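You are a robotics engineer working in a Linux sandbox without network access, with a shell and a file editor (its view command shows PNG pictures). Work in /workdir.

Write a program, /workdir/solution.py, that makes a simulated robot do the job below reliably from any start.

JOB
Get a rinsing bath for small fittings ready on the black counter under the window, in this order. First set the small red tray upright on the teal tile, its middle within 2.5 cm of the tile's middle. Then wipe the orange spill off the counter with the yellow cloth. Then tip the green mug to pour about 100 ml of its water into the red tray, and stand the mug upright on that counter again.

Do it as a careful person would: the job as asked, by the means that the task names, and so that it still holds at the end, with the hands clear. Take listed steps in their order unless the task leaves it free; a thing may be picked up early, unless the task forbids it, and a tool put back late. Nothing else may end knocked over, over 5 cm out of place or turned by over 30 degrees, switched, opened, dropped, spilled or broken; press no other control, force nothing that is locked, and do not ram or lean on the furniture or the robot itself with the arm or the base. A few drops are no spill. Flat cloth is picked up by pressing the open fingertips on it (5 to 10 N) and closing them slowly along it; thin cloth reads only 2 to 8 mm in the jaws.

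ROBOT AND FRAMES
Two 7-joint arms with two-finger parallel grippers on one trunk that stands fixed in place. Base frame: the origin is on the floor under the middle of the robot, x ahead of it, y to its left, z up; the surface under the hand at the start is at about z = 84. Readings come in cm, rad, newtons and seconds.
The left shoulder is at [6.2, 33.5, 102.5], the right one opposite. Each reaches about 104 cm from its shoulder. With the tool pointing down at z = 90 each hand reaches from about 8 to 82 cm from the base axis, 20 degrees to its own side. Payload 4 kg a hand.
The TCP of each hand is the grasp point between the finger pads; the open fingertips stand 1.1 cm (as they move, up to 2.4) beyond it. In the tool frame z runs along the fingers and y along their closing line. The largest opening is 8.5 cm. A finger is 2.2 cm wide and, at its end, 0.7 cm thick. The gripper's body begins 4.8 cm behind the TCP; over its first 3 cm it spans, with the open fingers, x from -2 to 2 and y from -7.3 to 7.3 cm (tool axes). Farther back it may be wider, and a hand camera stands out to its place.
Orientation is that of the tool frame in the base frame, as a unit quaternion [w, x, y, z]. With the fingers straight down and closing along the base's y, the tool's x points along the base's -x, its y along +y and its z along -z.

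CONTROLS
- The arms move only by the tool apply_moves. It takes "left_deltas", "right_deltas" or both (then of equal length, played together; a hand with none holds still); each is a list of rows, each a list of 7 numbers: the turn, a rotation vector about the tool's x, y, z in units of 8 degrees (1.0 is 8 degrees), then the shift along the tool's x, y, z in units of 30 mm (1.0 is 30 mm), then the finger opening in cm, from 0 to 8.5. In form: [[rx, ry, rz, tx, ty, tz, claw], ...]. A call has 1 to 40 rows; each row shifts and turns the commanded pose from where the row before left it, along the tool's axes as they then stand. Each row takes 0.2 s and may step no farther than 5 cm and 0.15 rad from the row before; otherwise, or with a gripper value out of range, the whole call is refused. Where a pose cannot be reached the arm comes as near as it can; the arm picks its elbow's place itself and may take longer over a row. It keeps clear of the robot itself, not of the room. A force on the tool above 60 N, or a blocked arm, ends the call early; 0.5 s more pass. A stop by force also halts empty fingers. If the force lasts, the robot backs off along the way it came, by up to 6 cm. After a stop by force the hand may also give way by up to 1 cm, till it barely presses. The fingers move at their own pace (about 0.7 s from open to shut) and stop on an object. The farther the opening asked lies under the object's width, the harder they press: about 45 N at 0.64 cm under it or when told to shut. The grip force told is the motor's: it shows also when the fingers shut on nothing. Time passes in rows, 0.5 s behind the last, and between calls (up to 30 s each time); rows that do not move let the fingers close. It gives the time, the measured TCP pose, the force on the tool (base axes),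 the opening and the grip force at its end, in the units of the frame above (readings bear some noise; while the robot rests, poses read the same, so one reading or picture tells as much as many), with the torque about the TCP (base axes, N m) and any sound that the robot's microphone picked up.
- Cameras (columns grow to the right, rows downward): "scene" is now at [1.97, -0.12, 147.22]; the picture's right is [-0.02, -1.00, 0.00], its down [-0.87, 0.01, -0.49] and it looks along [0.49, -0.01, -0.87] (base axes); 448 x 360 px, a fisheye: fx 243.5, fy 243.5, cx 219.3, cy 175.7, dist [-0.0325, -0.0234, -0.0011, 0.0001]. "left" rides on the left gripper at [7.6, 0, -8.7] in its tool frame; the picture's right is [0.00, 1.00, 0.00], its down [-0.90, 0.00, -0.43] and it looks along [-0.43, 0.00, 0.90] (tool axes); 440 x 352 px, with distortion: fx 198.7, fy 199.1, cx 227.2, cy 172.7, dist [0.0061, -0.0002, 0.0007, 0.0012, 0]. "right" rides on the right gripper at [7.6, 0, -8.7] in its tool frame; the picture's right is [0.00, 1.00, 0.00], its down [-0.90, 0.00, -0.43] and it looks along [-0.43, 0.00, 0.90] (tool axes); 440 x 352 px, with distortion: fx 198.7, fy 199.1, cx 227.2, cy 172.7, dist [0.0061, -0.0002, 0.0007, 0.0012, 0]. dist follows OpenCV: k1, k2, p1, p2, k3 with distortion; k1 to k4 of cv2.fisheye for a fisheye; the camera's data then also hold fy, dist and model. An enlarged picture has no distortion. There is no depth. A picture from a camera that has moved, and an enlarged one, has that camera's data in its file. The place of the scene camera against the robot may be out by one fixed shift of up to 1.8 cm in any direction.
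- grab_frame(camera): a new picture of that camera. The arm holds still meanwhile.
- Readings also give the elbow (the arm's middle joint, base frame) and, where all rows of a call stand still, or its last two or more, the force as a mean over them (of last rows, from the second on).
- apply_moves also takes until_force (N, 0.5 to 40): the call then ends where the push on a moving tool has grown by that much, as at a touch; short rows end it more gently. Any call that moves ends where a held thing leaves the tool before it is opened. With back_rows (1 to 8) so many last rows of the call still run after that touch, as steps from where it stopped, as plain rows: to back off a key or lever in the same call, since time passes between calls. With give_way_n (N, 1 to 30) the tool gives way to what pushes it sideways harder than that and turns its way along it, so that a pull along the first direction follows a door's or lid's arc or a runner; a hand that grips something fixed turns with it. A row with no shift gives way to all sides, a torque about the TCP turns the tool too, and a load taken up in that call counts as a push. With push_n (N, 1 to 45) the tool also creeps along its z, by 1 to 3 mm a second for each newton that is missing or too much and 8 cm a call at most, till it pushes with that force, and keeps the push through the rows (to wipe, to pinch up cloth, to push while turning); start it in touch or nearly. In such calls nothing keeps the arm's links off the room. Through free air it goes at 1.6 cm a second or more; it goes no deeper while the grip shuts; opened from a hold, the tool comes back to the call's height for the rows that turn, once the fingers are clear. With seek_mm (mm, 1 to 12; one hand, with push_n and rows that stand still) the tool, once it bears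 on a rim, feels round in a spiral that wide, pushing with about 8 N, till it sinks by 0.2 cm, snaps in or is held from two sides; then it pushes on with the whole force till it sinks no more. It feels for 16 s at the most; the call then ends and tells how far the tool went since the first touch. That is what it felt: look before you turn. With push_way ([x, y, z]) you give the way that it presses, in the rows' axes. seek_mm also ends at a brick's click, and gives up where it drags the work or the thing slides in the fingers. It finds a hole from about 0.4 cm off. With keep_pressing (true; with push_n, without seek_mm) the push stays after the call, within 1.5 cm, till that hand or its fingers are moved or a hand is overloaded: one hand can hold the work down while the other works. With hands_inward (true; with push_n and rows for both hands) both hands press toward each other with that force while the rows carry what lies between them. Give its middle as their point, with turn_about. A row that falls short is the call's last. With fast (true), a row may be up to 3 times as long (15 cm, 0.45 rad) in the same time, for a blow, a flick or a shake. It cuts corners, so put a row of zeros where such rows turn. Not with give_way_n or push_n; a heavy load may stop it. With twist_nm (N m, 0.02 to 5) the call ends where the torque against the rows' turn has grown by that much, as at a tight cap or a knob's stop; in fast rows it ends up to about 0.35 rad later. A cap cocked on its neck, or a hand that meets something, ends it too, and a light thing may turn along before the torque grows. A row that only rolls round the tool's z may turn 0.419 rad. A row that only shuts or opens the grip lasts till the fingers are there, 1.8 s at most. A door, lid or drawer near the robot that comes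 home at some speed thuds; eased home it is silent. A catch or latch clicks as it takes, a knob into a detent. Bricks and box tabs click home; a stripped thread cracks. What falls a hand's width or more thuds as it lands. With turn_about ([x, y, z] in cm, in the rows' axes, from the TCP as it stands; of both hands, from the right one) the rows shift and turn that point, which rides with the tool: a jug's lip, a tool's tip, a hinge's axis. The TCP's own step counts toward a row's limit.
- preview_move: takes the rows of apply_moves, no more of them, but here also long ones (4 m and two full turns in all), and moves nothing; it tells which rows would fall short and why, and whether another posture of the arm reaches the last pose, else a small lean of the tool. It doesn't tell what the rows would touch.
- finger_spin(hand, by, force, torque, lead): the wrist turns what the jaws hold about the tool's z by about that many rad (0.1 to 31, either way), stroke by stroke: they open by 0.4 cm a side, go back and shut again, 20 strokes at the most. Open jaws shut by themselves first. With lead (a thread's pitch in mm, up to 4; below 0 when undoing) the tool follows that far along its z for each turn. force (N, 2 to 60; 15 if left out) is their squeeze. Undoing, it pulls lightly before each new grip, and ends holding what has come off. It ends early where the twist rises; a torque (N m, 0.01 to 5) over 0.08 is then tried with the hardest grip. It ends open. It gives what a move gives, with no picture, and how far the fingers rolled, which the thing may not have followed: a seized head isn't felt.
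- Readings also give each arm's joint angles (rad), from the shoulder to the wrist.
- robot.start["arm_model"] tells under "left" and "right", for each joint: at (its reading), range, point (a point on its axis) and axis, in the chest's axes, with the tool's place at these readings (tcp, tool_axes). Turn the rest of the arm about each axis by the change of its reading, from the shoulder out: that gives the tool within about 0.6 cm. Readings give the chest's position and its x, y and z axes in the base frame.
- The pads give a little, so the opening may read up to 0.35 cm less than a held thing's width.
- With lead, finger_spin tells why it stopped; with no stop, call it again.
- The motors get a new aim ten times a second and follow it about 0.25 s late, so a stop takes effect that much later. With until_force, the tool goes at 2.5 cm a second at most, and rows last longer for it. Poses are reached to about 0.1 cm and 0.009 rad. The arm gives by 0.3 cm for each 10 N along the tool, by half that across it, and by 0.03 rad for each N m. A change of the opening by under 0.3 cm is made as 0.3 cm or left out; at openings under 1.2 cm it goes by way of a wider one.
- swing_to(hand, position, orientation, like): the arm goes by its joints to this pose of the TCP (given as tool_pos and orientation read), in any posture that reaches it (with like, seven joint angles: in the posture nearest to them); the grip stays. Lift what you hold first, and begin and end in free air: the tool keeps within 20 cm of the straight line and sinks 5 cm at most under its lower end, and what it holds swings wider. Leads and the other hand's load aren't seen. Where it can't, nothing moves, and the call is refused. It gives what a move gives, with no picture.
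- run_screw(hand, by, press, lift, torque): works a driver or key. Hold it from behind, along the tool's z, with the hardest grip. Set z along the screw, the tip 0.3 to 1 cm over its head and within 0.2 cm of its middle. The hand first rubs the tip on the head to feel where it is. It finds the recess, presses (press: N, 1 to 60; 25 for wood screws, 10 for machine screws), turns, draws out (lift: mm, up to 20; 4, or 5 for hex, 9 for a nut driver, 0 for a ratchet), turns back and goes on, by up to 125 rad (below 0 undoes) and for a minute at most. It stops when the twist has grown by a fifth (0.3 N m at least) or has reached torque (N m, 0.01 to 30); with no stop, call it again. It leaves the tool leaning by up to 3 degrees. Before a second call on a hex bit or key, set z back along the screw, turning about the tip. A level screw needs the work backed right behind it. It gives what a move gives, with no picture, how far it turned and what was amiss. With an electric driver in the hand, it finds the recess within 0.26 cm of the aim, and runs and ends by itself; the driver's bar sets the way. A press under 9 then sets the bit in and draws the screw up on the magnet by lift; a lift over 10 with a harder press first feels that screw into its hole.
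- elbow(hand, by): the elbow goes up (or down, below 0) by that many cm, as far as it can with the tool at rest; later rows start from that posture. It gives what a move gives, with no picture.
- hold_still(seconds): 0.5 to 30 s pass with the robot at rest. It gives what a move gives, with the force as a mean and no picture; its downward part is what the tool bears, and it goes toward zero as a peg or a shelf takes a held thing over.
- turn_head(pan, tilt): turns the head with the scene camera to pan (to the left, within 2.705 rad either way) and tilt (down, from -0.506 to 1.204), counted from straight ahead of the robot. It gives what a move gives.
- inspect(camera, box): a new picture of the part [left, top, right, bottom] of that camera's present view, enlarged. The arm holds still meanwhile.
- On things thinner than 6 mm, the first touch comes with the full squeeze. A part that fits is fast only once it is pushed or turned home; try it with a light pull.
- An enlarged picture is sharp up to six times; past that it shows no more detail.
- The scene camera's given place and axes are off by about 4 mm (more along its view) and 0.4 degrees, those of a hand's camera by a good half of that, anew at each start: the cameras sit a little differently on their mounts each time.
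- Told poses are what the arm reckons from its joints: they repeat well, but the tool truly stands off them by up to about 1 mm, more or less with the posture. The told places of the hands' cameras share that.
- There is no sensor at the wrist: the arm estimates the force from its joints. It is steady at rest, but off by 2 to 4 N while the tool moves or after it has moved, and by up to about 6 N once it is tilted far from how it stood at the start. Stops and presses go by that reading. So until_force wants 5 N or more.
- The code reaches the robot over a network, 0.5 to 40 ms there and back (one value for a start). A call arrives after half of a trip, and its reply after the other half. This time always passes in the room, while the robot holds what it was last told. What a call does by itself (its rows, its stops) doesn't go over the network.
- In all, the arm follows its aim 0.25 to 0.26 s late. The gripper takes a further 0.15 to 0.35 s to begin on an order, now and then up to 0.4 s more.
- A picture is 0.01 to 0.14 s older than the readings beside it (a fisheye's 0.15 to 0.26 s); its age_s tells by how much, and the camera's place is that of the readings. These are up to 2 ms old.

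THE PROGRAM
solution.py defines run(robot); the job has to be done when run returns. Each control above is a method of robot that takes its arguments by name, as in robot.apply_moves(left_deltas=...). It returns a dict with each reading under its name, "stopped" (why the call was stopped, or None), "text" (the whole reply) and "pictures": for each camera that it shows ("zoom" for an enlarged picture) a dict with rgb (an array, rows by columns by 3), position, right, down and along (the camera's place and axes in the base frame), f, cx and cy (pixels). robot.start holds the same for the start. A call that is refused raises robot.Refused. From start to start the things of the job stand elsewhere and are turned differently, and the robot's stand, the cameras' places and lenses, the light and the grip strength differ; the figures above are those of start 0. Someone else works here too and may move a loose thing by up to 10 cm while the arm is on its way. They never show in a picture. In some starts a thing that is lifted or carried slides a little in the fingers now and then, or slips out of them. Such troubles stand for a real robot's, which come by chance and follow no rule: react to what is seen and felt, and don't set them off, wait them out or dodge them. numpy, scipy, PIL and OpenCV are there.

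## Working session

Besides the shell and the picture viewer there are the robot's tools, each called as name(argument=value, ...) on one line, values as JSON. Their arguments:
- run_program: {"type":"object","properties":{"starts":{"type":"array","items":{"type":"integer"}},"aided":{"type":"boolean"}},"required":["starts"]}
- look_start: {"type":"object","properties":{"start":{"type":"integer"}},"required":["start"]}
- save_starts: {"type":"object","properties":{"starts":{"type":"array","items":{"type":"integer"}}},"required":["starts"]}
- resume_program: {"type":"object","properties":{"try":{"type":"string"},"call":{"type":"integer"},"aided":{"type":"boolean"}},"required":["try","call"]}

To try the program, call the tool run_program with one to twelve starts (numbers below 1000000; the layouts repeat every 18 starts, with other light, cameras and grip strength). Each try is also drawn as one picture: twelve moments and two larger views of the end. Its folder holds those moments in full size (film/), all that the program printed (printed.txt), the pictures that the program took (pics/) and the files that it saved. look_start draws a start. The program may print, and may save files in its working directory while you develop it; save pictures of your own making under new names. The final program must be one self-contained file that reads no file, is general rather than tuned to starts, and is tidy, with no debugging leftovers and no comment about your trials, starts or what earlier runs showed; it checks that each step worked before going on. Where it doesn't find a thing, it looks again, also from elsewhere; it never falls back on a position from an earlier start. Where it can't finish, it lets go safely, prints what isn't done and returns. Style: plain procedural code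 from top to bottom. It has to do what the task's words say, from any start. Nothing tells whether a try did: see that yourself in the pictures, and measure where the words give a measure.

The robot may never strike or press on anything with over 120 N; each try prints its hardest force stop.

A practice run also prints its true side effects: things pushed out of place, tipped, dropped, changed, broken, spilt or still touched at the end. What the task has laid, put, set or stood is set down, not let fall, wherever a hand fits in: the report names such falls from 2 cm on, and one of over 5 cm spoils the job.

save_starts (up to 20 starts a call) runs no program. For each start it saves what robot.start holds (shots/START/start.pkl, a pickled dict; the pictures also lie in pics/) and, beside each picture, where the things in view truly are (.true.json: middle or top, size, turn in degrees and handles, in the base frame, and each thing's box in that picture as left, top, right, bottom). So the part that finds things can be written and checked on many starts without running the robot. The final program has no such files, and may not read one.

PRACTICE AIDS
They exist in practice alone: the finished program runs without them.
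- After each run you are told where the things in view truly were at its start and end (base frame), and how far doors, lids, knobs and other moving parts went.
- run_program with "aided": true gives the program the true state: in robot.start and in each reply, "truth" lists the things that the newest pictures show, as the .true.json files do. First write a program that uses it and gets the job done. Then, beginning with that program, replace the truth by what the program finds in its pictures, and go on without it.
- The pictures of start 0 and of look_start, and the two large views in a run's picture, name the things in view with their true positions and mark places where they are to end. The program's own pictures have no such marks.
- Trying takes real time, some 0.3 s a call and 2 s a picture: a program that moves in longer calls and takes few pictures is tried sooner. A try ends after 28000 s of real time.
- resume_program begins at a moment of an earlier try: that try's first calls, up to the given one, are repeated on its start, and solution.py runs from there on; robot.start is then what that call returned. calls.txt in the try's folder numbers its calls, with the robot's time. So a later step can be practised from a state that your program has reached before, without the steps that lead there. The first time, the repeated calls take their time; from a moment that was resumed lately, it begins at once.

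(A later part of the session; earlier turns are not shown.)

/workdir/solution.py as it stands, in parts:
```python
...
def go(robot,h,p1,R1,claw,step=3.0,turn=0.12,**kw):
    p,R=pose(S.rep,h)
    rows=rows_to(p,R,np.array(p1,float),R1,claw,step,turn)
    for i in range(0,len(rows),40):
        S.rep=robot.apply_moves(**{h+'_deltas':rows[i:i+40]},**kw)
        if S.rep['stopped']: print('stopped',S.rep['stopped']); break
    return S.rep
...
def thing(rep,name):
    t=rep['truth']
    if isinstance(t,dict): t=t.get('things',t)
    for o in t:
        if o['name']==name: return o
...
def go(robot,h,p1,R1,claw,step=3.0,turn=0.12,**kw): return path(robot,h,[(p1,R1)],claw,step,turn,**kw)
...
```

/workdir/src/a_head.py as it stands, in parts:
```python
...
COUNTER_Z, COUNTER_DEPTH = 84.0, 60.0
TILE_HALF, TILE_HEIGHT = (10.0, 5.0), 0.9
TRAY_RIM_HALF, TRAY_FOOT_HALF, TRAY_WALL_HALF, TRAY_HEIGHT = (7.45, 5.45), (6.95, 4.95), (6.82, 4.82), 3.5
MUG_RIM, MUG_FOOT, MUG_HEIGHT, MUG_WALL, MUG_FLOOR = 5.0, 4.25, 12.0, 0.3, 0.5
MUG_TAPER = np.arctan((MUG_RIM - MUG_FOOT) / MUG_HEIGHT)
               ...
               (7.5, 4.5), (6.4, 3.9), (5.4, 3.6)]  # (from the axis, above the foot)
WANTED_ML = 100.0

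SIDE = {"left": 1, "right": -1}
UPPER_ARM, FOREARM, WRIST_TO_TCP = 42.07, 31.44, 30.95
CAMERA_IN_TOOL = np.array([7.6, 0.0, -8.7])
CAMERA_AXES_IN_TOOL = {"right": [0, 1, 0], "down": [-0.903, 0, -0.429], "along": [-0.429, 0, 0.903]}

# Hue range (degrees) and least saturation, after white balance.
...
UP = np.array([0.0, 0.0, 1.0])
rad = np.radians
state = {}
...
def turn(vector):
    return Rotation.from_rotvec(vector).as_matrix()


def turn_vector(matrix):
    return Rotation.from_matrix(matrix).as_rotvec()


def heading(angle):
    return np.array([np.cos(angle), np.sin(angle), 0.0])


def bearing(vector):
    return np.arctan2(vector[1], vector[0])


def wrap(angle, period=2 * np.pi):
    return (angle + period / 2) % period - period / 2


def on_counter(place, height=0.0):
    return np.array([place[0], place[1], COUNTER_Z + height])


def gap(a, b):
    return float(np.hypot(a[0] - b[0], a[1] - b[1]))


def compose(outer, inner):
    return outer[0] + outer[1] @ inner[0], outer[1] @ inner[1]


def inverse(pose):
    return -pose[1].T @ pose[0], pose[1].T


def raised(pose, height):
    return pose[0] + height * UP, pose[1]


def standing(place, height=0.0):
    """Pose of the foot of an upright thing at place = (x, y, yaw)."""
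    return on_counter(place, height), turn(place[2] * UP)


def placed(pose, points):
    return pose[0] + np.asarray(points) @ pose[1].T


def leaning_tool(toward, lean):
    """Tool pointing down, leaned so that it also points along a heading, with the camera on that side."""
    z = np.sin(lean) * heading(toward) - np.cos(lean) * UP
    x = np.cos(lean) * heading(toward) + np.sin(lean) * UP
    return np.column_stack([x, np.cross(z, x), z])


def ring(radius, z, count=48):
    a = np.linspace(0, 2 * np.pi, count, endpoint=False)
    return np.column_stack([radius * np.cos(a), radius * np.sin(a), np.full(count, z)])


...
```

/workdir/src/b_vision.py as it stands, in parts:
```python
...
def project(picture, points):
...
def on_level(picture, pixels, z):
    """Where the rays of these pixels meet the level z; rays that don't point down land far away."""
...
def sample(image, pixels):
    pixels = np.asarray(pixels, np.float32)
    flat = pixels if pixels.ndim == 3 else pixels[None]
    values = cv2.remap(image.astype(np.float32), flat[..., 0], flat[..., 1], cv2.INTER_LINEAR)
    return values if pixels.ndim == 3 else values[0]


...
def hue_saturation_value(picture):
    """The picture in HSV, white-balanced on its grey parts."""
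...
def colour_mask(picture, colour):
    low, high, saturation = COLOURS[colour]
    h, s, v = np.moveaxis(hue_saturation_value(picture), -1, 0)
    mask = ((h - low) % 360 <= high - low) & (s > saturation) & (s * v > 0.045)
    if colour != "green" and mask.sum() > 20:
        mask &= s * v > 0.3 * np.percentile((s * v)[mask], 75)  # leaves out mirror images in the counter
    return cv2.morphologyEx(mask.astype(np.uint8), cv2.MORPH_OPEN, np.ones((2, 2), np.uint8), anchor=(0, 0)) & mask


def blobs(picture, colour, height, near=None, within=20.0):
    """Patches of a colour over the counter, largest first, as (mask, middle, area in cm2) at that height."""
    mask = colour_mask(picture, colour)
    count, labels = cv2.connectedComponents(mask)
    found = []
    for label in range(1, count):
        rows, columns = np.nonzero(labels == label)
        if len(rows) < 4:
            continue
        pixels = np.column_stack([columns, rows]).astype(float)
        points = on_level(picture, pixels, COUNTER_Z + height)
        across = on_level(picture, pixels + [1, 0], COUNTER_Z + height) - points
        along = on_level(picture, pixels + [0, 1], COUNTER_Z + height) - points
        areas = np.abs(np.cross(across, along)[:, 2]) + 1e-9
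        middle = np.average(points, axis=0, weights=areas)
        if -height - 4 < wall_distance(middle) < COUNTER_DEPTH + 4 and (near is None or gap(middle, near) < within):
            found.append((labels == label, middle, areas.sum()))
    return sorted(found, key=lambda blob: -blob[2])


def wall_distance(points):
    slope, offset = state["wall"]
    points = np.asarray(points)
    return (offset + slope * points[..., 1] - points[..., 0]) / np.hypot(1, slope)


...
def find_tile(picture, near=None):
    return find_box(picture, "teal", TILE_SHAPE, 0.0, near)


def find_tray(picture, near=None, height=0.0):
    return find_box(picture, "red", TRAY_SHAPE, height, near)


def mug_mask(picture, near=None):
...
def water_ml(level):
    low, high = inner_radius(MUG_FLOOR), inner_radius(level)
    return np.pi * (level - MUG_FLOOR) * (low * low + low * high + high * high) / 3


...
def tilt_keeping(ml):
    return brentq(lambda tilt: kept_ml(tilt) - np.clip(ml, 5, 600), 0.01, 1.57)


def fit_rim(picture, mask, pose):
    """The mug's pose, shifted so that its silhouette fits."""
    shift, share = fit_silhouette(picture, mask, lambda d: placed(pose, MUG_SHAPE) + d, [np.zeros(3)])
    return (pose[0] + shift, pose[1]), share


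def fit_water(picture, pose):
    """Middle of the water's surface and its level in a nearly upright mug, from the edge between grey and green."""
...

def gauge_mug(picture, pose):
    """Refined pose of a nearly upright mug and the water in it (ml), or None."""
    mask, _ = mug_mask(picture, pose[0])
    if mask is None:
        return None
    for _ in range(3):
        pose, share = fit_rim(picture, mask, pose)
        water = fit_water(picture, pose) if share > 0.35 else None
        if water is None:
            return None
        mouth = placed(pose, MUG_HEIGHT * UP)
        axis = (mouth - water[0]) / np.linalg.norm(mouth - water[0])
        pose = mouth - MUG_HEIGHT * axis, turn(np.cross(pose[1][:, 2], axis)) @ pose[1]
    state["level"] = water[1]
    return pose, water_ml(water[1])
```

View /workdir/viz/t.png

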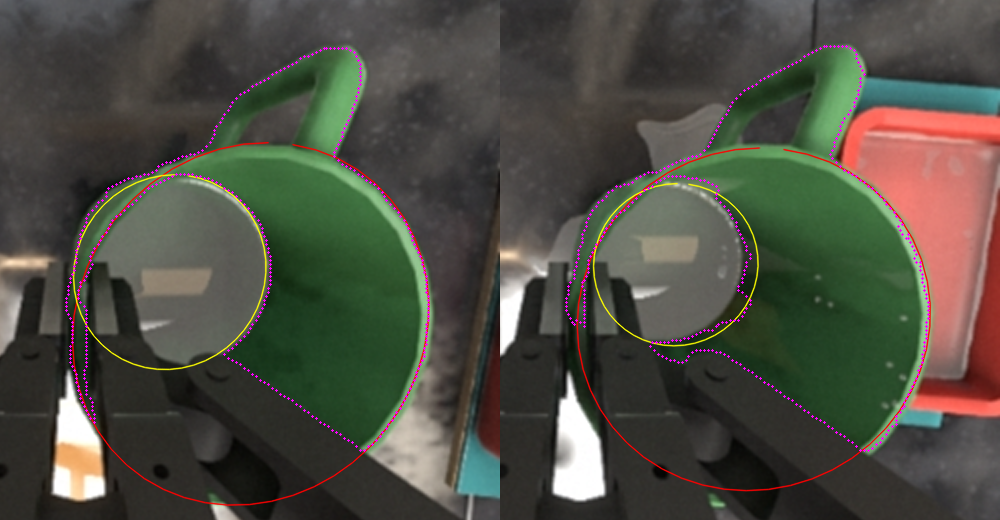

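```bash
cd /workdir/src && python3 - <<'EOF'
s=open('b_vision.py').read()
s=s.replace("""    return cv2.morphologyEx(mask.astype(np.uint8), cv2.MORPH_OPEN, np.ones((2, 2), np.uint8), anchor=(0, 0)) & mask
""","""    return mask.astype(np.uint8)
""")
s=s.replace("""    count, labels = cv2.connectedComponents(mask)
    found = []
    for label in range(1, count):
        rows, columns = np.nonzero(labels == label)
        if len(rows) < 4:
            continue
""","""    _, labels, stats, _ = cv2.connectedComponentsWithStats(mask)
    found = []
    for label in 1 + np.flatnonzero(stats[1:, cv2.CC_STAT_AREA] >= 6):
        rows, columns = np.nonzero(labels == label)
""")
a=s.index('def gauge_mug')
s=s[:a]+'''def gauge_mug(picture, pose):
    """Refined pose of a nearly upright mug and the water in it (ml); None for what can't be made out."""
    mask, _ = mug_mask(picture, pose[0])
    if mask is None:
        return None, None
    pose, share = fit_rim(picture, mask, pose)
    if share < 0.35:
        return None, None
    water = fit_water(picture, pose)
    if water is not None: state["level"] = water[1]; debug("gauge", share, water[0] - placed(pose, water[1] * UP), water[1], state["edge"])
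    return pose, None if water is None else water_ml(water[1])


def find_cloth_and_spill(picture):
    """The yellow cloth is the large warm-coloured patch, the spill the smaller and redder one."""
    hue = hue_saturation_value(picture)[..., 0]
    patches = [b for b in blobs(picture, "warm", 0.0) if b[2] > 6 and 3 < wall_distance(b[1]) < COUNTER_DEPTH]
    if not patches or patches[0][2] < 150:
        return None, None
    cloth_hue = np.median(hue[patches[0][0]])
    redder = [b for b in patches[1:] if np.median(hue[b[0]]) < cloth_hue - 3]
    return patch_points(picture, patches[0][0]), patch_points(picture, redder[0][0]) if redder else None


def patch_points(picture, mask, step=0.5):
    """Evenly spaced points of the counter that a mask covers."""
    corners = on_level(picture, np.column_stack(np.nonzero(mask)[::-1]).astype(float), COUNTER_Z)
    low, high = np.maximum(corners.min(axis=0), -150), np.minimum(corners.max(axis=0), 150)
    xs, ys = np.meshgrid(np.arange(low[0], high[0] + step, step), np.arange(low[1], high[1] + step, step))
    grid = np.stack([xs, ys, np.full_like(xs, COUNTER_Z)], -1)
    points = grid[sample(mask, project(picture, grid)) > 0.5]
    return points if len(points) else corners


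def find_clutter(picture):
    """Points of the counter that coloured things other than the mug cover."""
    patches = [b for colour in ("red", "teal", "warm", "blue") for b in blobs(picture, colour, 0.0) if b[2] > 6]
    return np.vstack([patch_points(picture, b[0], 1.0) for b in patches] + [np.zeros((1, 3))])


'''
open('b_vision.py','w').write(s)
EOF
cat > c_motion.py <<'EOF'
# ---------------------------------------------------------------- arms

def tool_pose(hand):
    w, x, y, z = state["reply"][hand + "_orientation"]
    return np.array(state["reply"][hand + "_tool_pos"], float), Rotation.from_quat([x, y, z, w]).as_matrix()


def jaw_width(hand):
    return state["reply"][hand + "_gripper_width"]


def shoulder(hand):
    return np.array([6.2, 33.5 * SIDE[hand], 102.5])


def strain(hand, pose):
    """How awkward a tool pose is for the arm with its elbow up; infinite if out of reach or too near the wall."""
    position, axes = pose
    reach = position - WRIST_TO_TCP * axes[:, 2] - shoulder(hand)
    length = np.linalg.norm(reach)
    if not 26.5 < length < 73.0 or wall_distance(placed(pose, HAND_BULK)).min() < 4.5:
        return np.inf
    along = reach / length
    upward = (UP - along[2] * along) / np.sqrt(1 - along[2] ** 2)
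    part = (UPPER_ARM ** 2 - FOREARM ** 2 + length ** 2) / (2 * length)
    forearm = (reach - part * along - np.sqrt(UPPER_ARM ** 2 - part ** 2) * upward) / FOREARM
    hinge = np.array([-along[1], along[0], 0.0]) / np.hypot(along[0], along[1])
    straight = forearm @ axes[:, 2]
    hinge = hinge - (hinge @ axes[:, 2]) * (forearm + axes[:, 2]) / (1 + straight + 1e-9)
    bend, roll = np.arccos(np.clip(straight, -1, 1)), np.arctan2(-hinge @ axes[:, 0], -hinge @ axes[:, 1])
    if bend > 1.97 or abs(roll) > 2.5:
        return np.inf
    return ((max(0, length - 65) / 4) ** 2 + (max(0, 34 - length) / 4) ** 2 + (max(0, bend - 1.5) / 0.25) ** 2
            + (max(0, 0.4 - bend) / 0.3) ** 2 + (roll / 1.2) ** 2)


def between(first, last, share):
    return (first[0] + share * (last[0] - first[0]), first[1] @ turn(share * turn_vector(first[1].T @ last[1])))


def rows_through(start, poses, claw, step, turn_step):
    rows = []
    for pose in poses:
        spin = turn_vector(start[1].T @ pose[1])
        count = max(1, int(np.ceil(max(np.linalg.norm(pose[0] - start[0]) / step, np.linalg.norm(spin) / turn_step))))
        for n in range(count):
            shift = (start[1] @ turn(spin * n / count)).T @ (pose[0] - start[0]) / count
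            rows.append([*(spin / count / rad(8)).tolist(), *(shift / 3).tolist(), float(claw)])
        start = pose
    return rows


def can_follow(robot, hand, poses):
    rows = rows_through(tool_pose(hand), poses, 4.0, 200.0, 3.0)
    try:
        text = robot.preview_move(**{hand + "_deltas": rows})["text"]
    except robot.Refused as refusal:
        debug("preview refused", refusal)
        return False
    debug("preview", text)
    return "would fall short" not in text


def play(robot, hand, rows, **options):
    """Run rows; true if all of them ran."""
    state["parked"].discard(hand)
    for first in range(0, len(rows), 40):
        reply = state["reply"] = robot.apply_moves(**{hand + "_deltas": rows[first:first + 40]}, **options)
        trace(hand, reply)
        if reply["stopped"] or any("out of reach" in key for key in reply):
            return False
    state["claw"][hand] = rows[-1][6]
    return True


def move(robot, hand, poses, claw=None, step=4.0, turn_step=0.14, **options):
    claw = state["claw"][hand] = state["claw"][hand] if claw is None else claw
    return play(robot, hand, rows_through(tool_pose(hand), poses, claw, step, turn_step), **options)


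def set_jaws(robot, hand, *openings):
    play(robot, hand, [[0, 0, 0, 0, 0, 0, float(opening)] for opening in openings])


def pause(robot, seconds):
    state["reply"] = robot.hold_still(seconds=seconds)


def lower_to_touch(robot, hand, pose, force=6.0):
    """Go slowly toward a pose; true if something was met on the way."""
    move(robot, hand, [pose], step=0.3, until_force=force)
    return bool(state["reply"]["stopped"])


def travel_height(pose):
    return raised(pose, max(0.0, COUNTER_Z + MUG_HEIGHT + 7.0 - pose[0][2]))


def rise(robot, hand):
    """Take the empty hand up above everything on the counter, drawing it in if the arm is stretched."""
    high = travel_height(tool_pose(hand))
    if high[0][2] > tool_pose(hand)[0][2] + 0.5:
        inward = -heading(bearing(high[0] - shoulder(hand)))
        ends = [(high[0] + n * inward, high[1]) for n in range(0, 12, 2)]
        move(robot, hand, [next((end for end in ends if strain(hand, end) < np.inf), high)])


def park(robot, hand):
    """Bring the empty hand out to its side in a relaxed posture, clear of the head camera's view."""
    if hand in state["parked"]:
        return
    rise(robot, hand)
    side = SIDE[hand] * rad(45)
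    rest = shoulder(hand) + 36 * heading(side) + 12 * UP, leaning_tool(side, 0.1)
    if hand in state["unwound"]:
        move(robot, hand, [between(tool_pose(hand), rest, 0.5)], 8.5)
    x, y, z, w = Rotation.from_matrix(rest[1]).as_quat().tolist()
    try:
        state["reply"] = robot.swing_to(hand=hand, position=rest[0].tolist(), orientation=[w, x, y, z],
                                        like=[-0.785, 0.1, 0.0, 1.5, 0.0, 1.45, 0.0])
    except robot.Refused as refusal:
        debug("swing refused", refusal)
        move(robot, hand, [rest])
    trace(hand, state["reply"])
    state["unwound"].add(hand)
    state["parked"].add(hand)


def bring(robot, hand, pose, claw):
    """Take the empty hand to a pose over the counter, with the other hand out of the way."""
    park(robot, "left" if hand == "right" else "right")
    if gap(tool_pose(hand)[0], pose[0]) > 8:
        rise(robot, hand)
    for _ in range(2):
        route = [travel_height(pose), pose] if pose[0][2] < COUNTER_Z + MUG_HEIGHT + 5 < tool_pose(hand)[0][2] else [pose]
        if can_follow(robot, hand, route):
            return move(robot, hand, route, claw)
        if hand in state["parked"]:
            break
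        park(robot, hand)
    return False


# ---------------------------------------------------------------- looking

def aim_head(robot, pan, tilt):
    if state["head"] != (pan, tilt):
        state["reply"] = robot.turn_head(pan=pan, tilt=tilt)
        state["head"] = pan, tilt
        pause(robot, 0.5)


def snapshot(robot, camera):
    return robot.grab_frame(camera=camera)["pictures"][camera]


def enlarged(robot, camera, whole, points):
    """An enlarged picture of the part of a camera's view that holds these points."""
    rows, columns = whole["rgb"].shape[:2]
    pixels = project(whole, points)
    middle = np.clip((pixels.min(axis=0) + pixels.max(axis=0)) / 2, 30, [columns - 30, rows - 30])
    half = np.maximum(np.ptp(pixels, axis=0) / 2, 25)
    box = np.clip([*(middle - half), *(middle + half)], 0, [columns, rows, columns, rows])
    return robot.inspect(camera=camera, box=[int(edge) for edge in box])["pictures"]["zoom"]


def around(place, radius, height=0.0):
    return on_counter(place) + np.vstack([ring(radius, 0.0, 12), ring(radius, height, 12)])


def head_closeup(robot, place, radius, height=0.0):
    if abs(bearing(place) - state["head"][0]) > 0.55:
        aim_head(robot, float(bearing(place)), 0.8)
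    return enlarged(robot, "scene", snapshot(robot, "scene"), around(place, radius, height))


def survey(robot, finder, what):
    """Find something with the head camera, trying several directions and then the hand cameras."""
    for hand in SIDE:
        park(robot, hand)
    for pan, tilt in ((0.0, 0.75), (-0.45, 0.8), (0.45, 0.8), (0.0, 0.55)):
        aim_head(robot, pan, tilt)
        found = finder(snapshot(robot, "scene"))
        if found is not None:
            return found
    for hand, y in (("right", -40.0), ("right", -10.0), ("left", 30.0)):
        if bring(robot, hand, (np.array([45.0, y, 120.0]), leaning_tool(0.0, 0.8)), 8.5):
            found = finder(snapshot(robot, hand))
            if found is not None:
                return found
    raise RuntimeError("can't find " + what)


def view_poses(hand, target):
    """Tool poses from which the hand's camera sees a point from above, the best first."""
    options = []
    for swing, lean in itertools.product(rad([0, -25, 25, -50, 50]), rad([15, 25, 35, 45, 55, 62])):
        axes = leaning_tool(bearing(target - shoulder(hand)) + swing, lean)
        sight = axes @ [-0.33, 0.0, 0.944]
        camera = target - sight * (COUNTER_Z + MUG_HEIGHT + 19 - target[2]) / -sight[2]
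        pose = camera - axes @ CAMERA_IN_TOOL, axes
        options.append((strain(hand, pose) + ((lean - 0.4) / 0.25) ** 2, len(options), pose))
    return [(cost, pose) for cost, _, pose in sorted(options) if cost < np.inf]


def best_viewer(target):
    return min(SIDE, key=lambda hand: gap(target, shoulder(hand)))


def look_from_above(robot, hand, place, height, finder, what):
    """Place of a thing by a hand's camera, following it if it is no longer where it was."""
    for _ in range(4):
        if any(bring(robot, hand, pose, 8.5) for _, pose in view_poses(hand, on_counter(place, height))[:3]):
            found = finder(snapshot(robot, hand), place)
            if found is not None and gap(found, place) < 5:
                return found
            place = survey(robot, finder, what) if found is None else found
        else:
            hand = "left" if hand == "right" else "right"
    raise RuntimeError("can't get a close look at " + what)


EOF
python3 - <<'EOF'
s=open('/workdir/src/a_head.py').read()
s=s.replace('''CAMERA_AXES_IN_TOOL = {"right": [0, 1, 0], "down": [-0.903, 0, -0.429], "along": [-0.429, 0, 0.903]}
''','''HAND_BULK = np.array([[0, 6, -6], [0, -6, -6], [9.5, 0, -9], [-9.5, 0, -9], [9.5, 0, -17], [0, 0, -33]])
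''')
open('/workdir/src/a_head.py','w').write(s)
EOF
cat > d_tray.py <<'EOF'
# ---------------------------------------------------------------- holding things by their wall

def hovering(pose):
    return pose[0] + 4.0 * UP - 1.0 * pose[1][:, 2], pose[1]


def approach_and_grip(robot, hand, grasp, place, height, finder, period):
    """Grip a standing thing at a grasp given in its own frame. Gives its place, and whether it is held."""
    pose = compose(standing(place, height), grasp)
    if not bring(robot, hand, hovering(pose), JAWS_AJAR):
        return place, False
    for _ in range(3):
        seen = finder(snapshot(robot, hand), place)
        if seen is None:
            return place, False
        seen[2] = place[2] + wrap(seen[2] - place[2], period)
        if gap(seen, place) > 2.5 or abs(seen[2] - place[2]) > 0.35:
            return seen, False
        settled, place = gap(seen, place) < 0.7, seen
        pose = compose(standing(place, height), grasp)
        if settled:
            break
        move(robot, hand, [hovering(pose)])
    if not move(robot, hand, [raised(pose, 3.0), pose], step=0.5, until_force=8.0):
        move(robot, hand, [hovering(pose)])
        return place, False
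    set_jaws(robot, hand, 2.0, 1.2, 0.0, 0.0)
    if 0.15 < jaw_width(hand) < 1.6:
        return place, True
    let_go(robot, hand)
    return place, False


def let_go(robot, hand):
    set_jaws(robot, hand, 1.5, JAWS_AJAR)
    state["held"] = None
    move(robot, hand, [raised(tool_pose(hand), 3.0), hovering(tool_pose(hand))], step=1.5)


def still_held(hand):
    return jaw_width(hand) > 0.12


# ---------------------------------------------------------------- the tray

def tray_grasps():
    """Tool poses in the tray's frame that pinch the middle of a wall, each with its lean."""
    for wall, side, lean in itertools.product(range(4), (1, -1), rad([0, 10, 20, 28, 36, 42])):
        position = heading(wall * np.pi / 2) * TRAY_WALL_HALF[wall % 2] + 3.45 * UP
        toward = wall * np.pi / 2 + side * np.pi / 2
        yield (position - np.sin(lean) * heading(toward), leaning_tool(toward, lean)), lean


def plan_tray(tray, height, tile):
    """Hand, grasp and final yaw, such that the tray ends lengthwise to an easy way of pouring."""
    yaws = rad(np.arange(0, 180, 15))
    pour_costs = [min(option[0] for option in pour_options([tile[0], tile[1], yaw])) for yaw in yaws]
    plans = []
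    for hand, (grasp, lean) in itertools.product(SIDE, tray_grasps()):
        pick = compose(standing(tray, height), grasp)
        cost = max(strain(hand, pick), strain(hand, hovering(pick))) + (lean / 0.45) ** 2
        if cost == np.inf:
            continue
        for (yaw, pour_cost), flip in itertools.product(zip(yaws, pour_costs), (0, np.pi)):
            put = compose(standing([tile[0], tile[1], yaw + flip], TILE_HEIGHT), grasp)
            turning = wrap(yaw + flip - tray[2])
            total = (cost + max(strain(hand, put), strain(hand, hovering(put))) + min(pour_cost, 50)
                     + 0.3 * turning ** 2 + 0.3 * abs(wrap(yaw - tile[2], np.pi)))
            if total < np.inf and abs(turning) < 2.7:
                plans.append((total, len(plans), hand, grasp, yaw + flip))
    return [plan[2:] for plan in sorted(plans)]


def tray_height(tray, tile):
    """How high the tray stands: on the tile or beside it."""
    offset = placed(inverse(standing(tile)), on_counter(tray))
    return TILE_HEIGHT if np.all(np.abs(offset[:2]) < np.add(TILE_HALF, 1.0)) else 0.0


def look_at_tray_and_tile(robot, hand, tray, tile):
    tile = look_from_above(robot, hand, tile, TILE_HEIGHT, find_tile, "the teal tile")
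    if gap(tray, tile) < 8:
        seen = find_tray(snapshot(robot, hand), tray, TILE_HEIGHT)
        if seen is not None and gap(seen, tile) < 8:
            return seen, tile
    height = tray_height(tray, tile)
    return look_from_above(robot, hand, tray, height + TRAY_HEIGHT, lambda picture, near=None: find_tray(
        picture, near, height), "the red tray"), tile


def carry_tray(robot, hand, grasp, tray, tile, yaw, tile_by_head, mug):
    """Carry the gripped tray over the tile and set it down there."""
    height = 3.0 if path_distance(tray, tile, mug) > 17 else MUG_HEIGHT + 2.5
    if height > 3.0 and path_distance(tray, tile, mug) > min(gap(tray, mug), gap(tile, mug)) - 1.0:
        height = 3.0
    start = raised(tool_pose(hand), height)
    move(robot, hand, [start, compose(standing([tile[0], tile[1], yaw], height), grasp)], step=2.0, turn_step=0.1)
    if not still_held(hand):
        return
    now = find_tile(head_closeup(robot, tile, 20.0), tile_by_head)
    if now is not None and tile_by_head is not None and gap(now, tile_by_head) > 1.0:
        debug("tile moved", now - tile_by_head)
        tile = tile + now - tile_by_head
    goal = compose(standing([tile[0], tile[1], yaw], TILE_HEIGHT), grasp)
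    if move(robot, hand, [raised(goal, height - TILE_HEIGHT), raised(goal, 1.8)], step=1.5):
        lower_to_touch(robot, hand, raised(goal, -0.4), 5.0)


def path_distance(start, end, place):
    way = np.subtract(end[:2], start[:2])
    share = np.clip(np.subtract(place[:2], start[:2]) @ way / (way @ way + 1e-9), 0, 1)
    return gap(start[:2] + share * way, place)


def set_tray_on_tile(robot, within=1.2):
    """Gives the places of tray and tile once the tray's middle is that near the tile's."""
    tile = survey(robot, find_tile, "the teal tile")
    tray = survey(robot, find_tray, "the red tray")
    mug = survey(robot, find_mug, "the green mug")
    hand = best_viewer((tile + tray) / 2 * [1, 1, 0])
    for attempt in range(8):
        tray, tile = look_at_tray_and_tile(robot, hand, tray, tile)
        debug("tray", tray, "tile", tile); truth("tag tray", "wall tile")
        if gap(tray, tile) < (within if attempt < 4 else 2.0):
            return tray, tile
        tile_by_head = find_tile(head_closeup(robot, tile, 20.0), tile)
        height = tray_height(tray, tile)
        plans = plan_tray(tray, height, tile)
        if not plans:
            raise RuntimeError("the tray or the tile is out of reach")
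        for hand, grasp, yaw in plans[:60:4]:
            pick = compose(standing(tray, height), grasp)
            put = compose(standing([tile[0], tile[1], yaw], TILE_HEIGHT), grasp)
            if can_follow(robot, hand, [hovering(pick), pick, raised(pick, 3.0), hovering(put), put]):
                break
        debug("tray plan", hand, grasp[0], grasp[1][:, 2], np.degrees(yaw))
        tray, held = approach_and_grip(robot, hand, grasp, tray, height,
                                       lambda picture, near: find_tray(picture, near, height), np.pi)
        if held:
            state["held"] = hand, tool_pose(hand)[0][2]
            carry_tray(robot, hand, grasp, tray, tile, yaw, tile_by_head, mug)
            tray = np.array([*compose(tool_pose(hand), inverse(grasp))[0][:2], yaw])
            put_down(robot)
    raise RuntimeError("the tray isn't on the middle of the tile")


def put_down(robot):
    """Lower whatever is held until it stands, and let go."""
    hand, grip_z = state["held"]
    position, axes = tool_pose(hand)
    if still_held(hand) and state["reply"]["stopped"] is None and position[2] > grip_z + 1.2:
        lower_to_touch(robot, hand, (np.array([position[0], position[1], grip_z - 0.5]), axes))
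    let_go(robot, hand)


EOF
python3 - <<'EOF'
s=open('/workdir/src/a_head.py').read()
s=s.replace('''HAND_BULK =''','''JAWS_AJAR = 3.2
HAND_BULK =''')
open('/workdir/src/a_head.py','w').write(s)
EOF
cat > f_mug.py <<'EOF'
# ---------------------------------------------------------------- the mug

def mug_grasp(azimuth, side, lean):
    """Tool pose in the mug's frame that pinches the rim at this angle from the handle."""
    outward, toward = heading(azimuth), azimuth + side * np.pi / 2
    height = MUG_HEIGHT + 0.2 - 1.7 * np.cos(lean) + 1.95 * np.sin(lean)
    position = (MUG_RIM - 0.3) * outward + height * UP - np.sin(lean) * heading(toward)
    return position, turn(MUG_TAPER * np.cross(UP, outward)) @ leaning_tool(toward, lean)


def tipped_mug(tray, way, azimuth, tilt):
    """Pose of the mug tipped toward a way, its lip past the tray's middle and its wall just over the near rim.

    The lip is opposite the grasp, which lies at this azimuth from the handle."""
    slope = max(tilt, 0.0) + MUG_TAPER
    drop = min(MUG_HEIGHT * np.cos(slope), (LIP_PAST_MIDDLE + TRAY_RIM_HALF[0]) / np.tan(slope))
    lip = on_counter(tray, TILE_HEIGHT + TRAY_HEIGHT + RIM_CLEARANCE + max(drop, 1.0)) + LIP_PAST_MIDDLE * heading(way)
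    axes = turn(tilt * np.cross(UP, heading(way))) @ turn((way + np.pi - azimuth) * UP)
    return lip - axes @ (MUG_HEIGHT * UP - MUG_RIM * heading(azimuth)), axes


def pour_options(tray):
    """Ways of pouring along the tray's length, as (cost, hand, way, side, lean)."""
    options = []
    for hand, flip, side, lean in itertools.product(SIDE, (0, np.pi), (1, -1), rad([0, 10, 20, 27])):
        way, grasp = tray[2] + flip, mug_grasp(0.0, side, lean)
        costs = [strain(hand, compose(tipped_mug(tray, way, 0.0, tilt), grasp)) for tilt in rad([0, 40, 78])]
        options.append((np.mean(costs) + (lean / 0.4) ** 2, hand, way, side, lean))
    return options


def plan_pour(mug, tray):
    """Grasps of the mug where it stands that serve for pouring, as (cost, hand, way, azimuth, grasp), best first."""
    plans = []
    for cost, hand, way, side, lean in pour_options(tray):
        if cost == np.inf:
            continue
        for azimuth in rad([sign * angle for sign in (1, -1) for angle in range(40, 121, 10)]):
            grasp = mug_grasp(azimuth, side, lean)
            pick = compose(standing(mug), grasp)
            turning = wrap(way + np.pi - azimuth - mug[2])
            total = cost + max(strain(hand, pick), strain(hand, hovering(pick))) + 0.3 * turning ** 2
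            if total < np.inf and abs(turning) < 2.6:
                plans.append((total, len(plans), hand, way, azimuth, grasp))
    return [(plan[0], *plan[2:]) for plan in sorted(plans)]


def free_spots(clutter):
    """Places for the mug on the bare counter, each with its distance from the nearest thing."""
    spots = np.array(list(itertools.product(np.arange(30.0, 90.0, 3.0), np.arange(-60.0, 61.0, 3.0))))
    spots = spots[(wall_distance(spots) > 13) & (wall_distance(spots) < COUNTER_DEPTH - 10)]
    room = np.array([np.linalg.norm(clutter[:, :2] - spot, axis=1).min() for spot in spots])
    return [(spot, distance) for spot, distance in zip(spots, room) if distance > 9.5]


def plan_shift(mug, tray, clutter):
    """Ways of moving the mug to a free spot from where it can be poured, as (hand, grasp, spot), best first."""
    _, pourer, way, _, _ = min(pour_options(tray))
    beside_tray = on_counter(tray) - 19 * heading(way)
    spots = sorted(((max(0, gap(spot, shoulder(pourer)) - 57) / 4) ** 2 + (max(0, 38 - gap(spot, shoulder(pourer))) / 4) ** 2
                    + (gap(spot, beside_tray) / 15) ** 2 + (gap(spot, mug) / 30) ** 2 + max(0, 13 - room), n, spot)
                   for n, (spot, room) in enumerate(free_spots(clutter)))
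    picks = []
    for hand, side, angle in itertools.product(SIDE, (1, -1), range(40, 321, 10)):
        for lean in rad([10, 20, 27, 34, 40, 45, 50, 54, 58]):
            grasp = mug_grasp(rad(angle), side, lean)
            pick = compose(standing(mug), grasp)
            cost = max(strain(hand, pick), strain(hand, hovering(pick))) + (lean / 0.3) ** 2
            if cost < np.inf:
                picks.append((cost, len(picks), hand, grasp))
    plans = []
    for (cost, _, hand, grasp), (spot_cost, _, spot) in itertools.product(sorted(picks)[:8], spots[:60:2]):
        for turning in rad([0, -25, 25, -50, 50]):
            goal = np.array([*spot, mug[2] + turning])
            handle_off = abs(abs(wrap(goal[2] - way - np.pi)) - rad(80))
            total = (cost + spot_cost + strain(hand, compose(standing(goal, 2.0), grasp)) + 0.5 * turning ** 2
                     + max(0, handle_off - 0.6))
            if total < np.inf:
                plans.append((total, len(plans), hand, grasp, goal))
    return [plan[2:] for plan in sorted(plans)]


def carry_height(start, end, clutter):
    """Low over the bare counter, and higher where other things lie near the way."""
    way = np.linspace(start[:2], end[:2], 15)
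    room = np.linalg.norm(way[:, None] - clutter[None, :, :2], axis=2).min(axis=1)
    return 1.5 if room.min() > min(9.0, room[0] - 0.5, room[-1] - 0.5) else TILE_HEIGHT + TRAY_HEIGHT + 1.5


def carry(robot, hand, poses):
    return move(robot, hand, poses, step=1.5, turn_step=0.08) and still_held(hand)


def stand_mug(robot):
    """Lower the mug onto the counter and let go."""
    hand, grip_z = state["held"]
    position, axes = tool_pose(hand)
    if still_held(hand):
        lower_to_touch(robot, hand, (np.array([position[0], position[1], grip_z - 0.4]), axes), 7.0)
    let_go(robot, hand)


def look_at_mug(robot, mug, hand=None):
    hand = hand or best_viewer(mug)
    mug = look_from_above(robot, hand, mug, MUG_HEIGHT, find_mug, "the green mug")
    debug("mug", mug); truth("mug")
    return mug


def shift_mug(robot, mug, tray, clutter):
    """Move the mug to a free spot near the tray. Gives where it is to be expected afterwards."""
    plans = plan_shift(mug, tray, clutter)
    if not plans:
        raise RuntimeError("the mug is out of reach")
    for hand, grasp, goal in plans[:150:10]:
        height = carry_height(mug, goal, clutter)
        pick, put = compose(standing(mug), grasp), compose(standing(goal), grasp)
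        drawn_in = between(raised(pick, height), raised(put, height), min(1.0, 2.5 / gap(mug, goal)))
        route = [raised(pick, 1.0), drawn_in, raised(put, height), raised(put, 1.5)]
        if can_follow(robot, hand, [hovering(pick), pick, *route, put]):
            break
    debug("shift plan", hand, grasp[0], np.degrees(np.arccos(-grasp[1][2, 2])), goal, height)
    mug, held = approach_and_grip(robot, hand, grasp, mug, 0.0, find_mug, 2 * np.pi)
    if not held:
        return mug
    state["held"] = hand, tool_pose(hand)[0][2]
    carry(robot, hand, [raised(tool_pose(hand), 1.0), *route[1:]])
    truth("mug")
    mug = np.array([*compose(tool_pose(hand), inverse(grasp))[0][:2], goal[2]])
    stand_mug(robot)
    return mug


def gauge(robot, hand, pose):
    """Pose of the mug and its water in ml, by an enlarged picture from the hand."""
    rim = placed(pose, ring(MUG_RIM + 1.2, MUG_HEIGHT, 16))
    picture = enlarged(robot, hand, snapshot(robot, hand), np.vstack([rim, placed(pose, ring(MUG_RIM, 0.0, 16))]))
    return gauge_mug(picture, pose)


def tip_once(robot, hand, tray, way, azimuth, grasp, onset, end):
    """Tip briskly past the tilt at which the water reaches the lip and straight back, so that little dribbles."""
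    def tipped(tilts):
        return [compose(tipped_mug(tray, way, azimuth, tilt), grasp) for tilt in tilts]

    short = onset - rad(9)
    if move(robot, hand, tipped(np.linspace(0, short, 18)[1:]), step=2.0, turn_step=0.1) and still_held(hand):
        pause(robot, 1.0)
        forward = np.linspace(short, end, int(np.ceil((end - short) / TIP_STEP)) + 1)[1:]
        move(robot, hand, tipped([*forward, *[end] * TIP_HOLD, end - 0.11, end - 0.22, end - 0.28]), step=4.5, turn_step=0.148)
        truth("mug")
        pause(robot, 1.5)
        short = end - 0.28
    return move(robot, hand, tipped(np.linspace(short, 0, 16)[1:]), step=2.0, turn_step=0.1) and still_held(hand)


def pour_water(robot, tray):
    mug = survey(robot, find_mug, "the green mug")
    clutter = find_clutter(snapshot(robot, "scene"))
    for attempt in range(8):
        mug = look_at_mug(robot, mug)
        plans = plan_pour(mug, tray)
        debug("pour plans", [round(p[0], 1) for p in plans[:3]], min(pour_options(tray)))
        if not plans or plans[0][0] > min(pour_options(tray))[0] + 4 + 2 * attempt:
            mug = shift_mug(robot, mug, tray, clutter)
            continue
        _, hand, way, azimuth, grasp = plans[0]
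        mug = look_at_mug(robot, mug, hand)
        _, full = gauge(robot, hand, standing(mug))
        debug("pour plan", hand, np.degrees([way, azimuth, np.arccos(-grasp[1][2, 2])]), "ml", full)
        mug, held = approach_and_grip(robot, hand, grasp, mug, 0.0, find_mug, 2 * np.pi)
        if not held:
            continue
        state["held"] = hand, tool_pose(hand)[0][2]
        pick = tool_pose(hand)
        over = compose(tipped_mug(tray, way, azimuth, 0.0), grasp)
        carry(robot, hand, [raised(pick, over[0][2] - pick[0][2]), over])
        pause(robot, 2.0)
        expected = compose(tool_pose(hand), inverse(grasp))
        pose, before = gauge(robot, hand, expected)
        debug("in hand", pose[0] - expected[0], before); truth("mug")
        stash(tray=tray, way=way, azimuth=azimuth, grasp=grasp, hand=hand, full=full, before=before, pick=pick, mug=mug)
        tip_once(robot, hand, tray, way, azimuth, grasp, tilt_keeping(full), tilt_keeping(full - WANTED_ML) + TIP_EXTRA)
        pause(robot, 2.0)
        expected = compose(tool_pose(hand), inverse(grasp))
        pose, after = gauge(robot, hand, expected)
        debug("in hand", pose[0] - expected[0], after)
        carry(robot, hand, [raised(pick, over[0][2] - pick[0][2]), raised(pick, 1.5)])
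        stand_mug(robot)
        mug = look_at_mug(robot, mug, hand)
        _, left = gauge(robot, hand, standing(mug))
        debug("poured", full - left, before - after)
        return


EOF
python3 - <<'EOF'
s=open('/workdir/src/a_head.py').read()
s=s.replace('''WANTED_ML = 100.0
''','''WANTED_ML = 100.0
LIP_PAST_MIDDLE, RIM_CLEARANCE = 1.5, 0.9
TIP_STEP, TIP_HOLD, TIP_EXTRA = 0.04, 1, 0.05
''')
open('/workdir/src/a_head.py','w').write(s)
EOF
cat > x_debug.py <<'EOF'
import pickle
LOG = []
def debug(*a):
    np.set_printoptions(precision=2, suppress=True, linewidth=200, legacy="1.25")
    LOG.append("%.0f " % state.get("reply", {}).get("clock", 0) + " ".join(("%.2f" % x if isinstance(x, float) else str(x)) for x in a))
    if "reply" in state: open("log.txt", "w").write("\n".join(LOG) + "\n")
def trace(h, r):
    state["calls"] = state.get("calls", 0) + 1
    debug("  .", h, r[h + "_tool_pos"], "F", r[h + "_contact_force"], "w", r[h + "_gripper_width"], r[h + "_gripper_force"], "q", np.round(r[h + "_joint angles"], 1).tolist(),
          "STOP " + r["stopped"][:150] if r["stopped"] else "", [(k, r[k]) for k in r if "reach" in k or "sound" in k or "hear" in k] or "")
def truth(*names):
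    for o in state["reply"].get("truth", []):
        if o["name"] in names:
            c = np.array(o["centre"], float)
            if o["name"] == "mug": c[:2] += 2.15 * heading(rad(o["yaw"]))[:2]
            debug("   true", o["name"], c, o.get("yaw"), o.get("tilt"), o.get("lies_open", ""))
def stash(**k):
    pickle.dump((k, {a: b for a, b in state.items() if a != "reply"}), open("stash.pkl", "wb")); debug("stash")


EOF
cat > z_run.py <<'EOF'
def run(robot):
    state.update(reply=robot.start, parked=set(), unwound=set(), head=None, held=None,
                 claw={hand: 8.5 for hand in SIDE})
    try:
        state["wall"] = survey(robot, find_wall, "the back of the counter")
        debug("wall", state["wall"])
        tray, tile = set_tray_on_tile(robot)
        pour_water(robot, tray)
    except Exception:
        import traceback; debug(traceback.format_exc())
EOF
cat > /workdir/dev/mk.sh <<'EOF'
#!/bin/bash
cat /workdir/src/[a-z]_*.py $1 > /workdir/solution.py; python3 -m py_compile /workdir/solution.py
EOF
cat > /workdir/dev/lg.sh <<'EOF'
#!/bin/bash
# lg.sh run [all]
for d in /workdir/runs/$1*; do echo "== $d"; if [ "$2" = all ]; then cut -c1-230 $d/log.txt; else grep -v '^[0-9]*   \. .*\]  *$' $d/log.txt | grep -v 'the force on the tool changed\|preview.* reach.* all\|preview all' | cut -c1-${W:-220}; fi; done
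EOF
chmod +x /workdir/dev/*.sh; /workdir/dev/mk.sh
```

```text
(no output)
```

run_program(starts=[8], aided=true)

```text
start 8: the program ran to its end; ended at 97 s after 72 calls; force stops 0; side effects: none; picture: runs/009_start8/film.png
truly, at the start (base frame, cm): tag tray middle [74.9, -46.1, 85.7], turned -90.0 degrees; wall tile middle [58.0, -29.2, 84.4], turned 175.0 degrees; polishing cloth middle [60.1, 24.9, 84.1], its own corners [[46.8, 38.5, 84.1], [46.4, 12.5, 84.1], [72.7, 11.7, 84.1], [73.1, 37.8, 84.1]], 100% lying open; mug middle [65.2, -5.7, 90.0], turned 156.0 degrees; window counter top [63.0, -25.0, 84.0], turned -90.0 degrees
truly, at the end (base frame, cm): tag tray middle [58.1, -29.3, 86.6], turned -75.0 degrees; wall tile middle [58.0, -29.2, 84.4], turned 175.0 degrees; polishing cloth middle [60.1, 24.9, 84.1], its own corners [[46.8, 38.5, 84.1], [46.4, 12.5, 84.1], [72.7, 11.7, 84.1], [73.1, 37.8, 84.1]], 100% lying open; mug middle [65.5, -5.8, 90.0], turned 149.0 degrees; window counter top [63.0, -25.0, 84.0], turned -90.0 degrees
```

```bash
/workdir/dev/lg.sh 009
```

```text
== /workdir/runs/009_start8
17 wall (0.010000000000000286, 93.5)
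17 preview every row is in reach
20 preview every row is in reach
23 tray [ 74.97 -46.2    1.57] tile [ 58.17 -29.3   -0.09]
23    true tag tray [ 74.9 -46.1  85.7] -90.00 0 
23    true wall tile [ 58.  -29.2  84.4] 175.00 0 
23 preview every row is in reach
23 tray plan right [6.82 0.17 3.45] [ 0.   -0.17 -0.98] 105.00
23 preview every row is in reach
42 preview every row is in reach
44 tray [ 58.19 -29.38  -1.32] tile [ 58.3  -28.57  -0.17]
44    true tag tray [ 58.1 -29.3  86.6] -75.00 0 
44    true wall tile [ 58.  -29.2  84.4] 175.00 0 
47 preview every row is in reach
52 mug [63.42 -4.77 -0.42]
52    true mug [63.24 -4.83 90.  ] 156.00 0 
52 pour plans [0.3, 0.3, 0.3] (0.1720730770737846, 'right', 1.8168270265479967, 1, 0.0)
52 preview every row is in reach
54 mug [63.42 -4.78 -0.42]
54    true mug [63.24 -4.83 90.  ] 156.00 0 
54 gauge 1.00 [ 0.01 -0.03  0.  ] 5.13 (72, 0.01818577258230647)
54 pour plan right [104.1  -50.    10.61] ml 247.67
54 preview every row is in reach
68 gauge 0.75 [ 0.42 -0.2   0.  ] 5.42 (31, 0.018975718225524574)
68 in hand [-0.2   0.22 -0.4 ] 264.40
68    true mug [ 59.24 -32.72  95.3 ] 150.00 3 
68 stash
77    true mug [ 59.54 -35.27  96.9 ] 163.00 51 
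85 gauge 0.75 [ 0.46 -0.24  0.  ] 4.64 (27, 0.012500992082792095)
85 in hand [-0.19  0.28 -0.41] 219.60
95 preview every row is in reach
97 mug [63.76 -4.66 -0.52]
97    true mug [63.66 -4.69 90.  ] 149.00 0 
97 gauge 1.00 [ 0.01 -0.03  0.  ] 4.32 (72, 0.0033906845335920366)
97 poured 45.73 44.80
```

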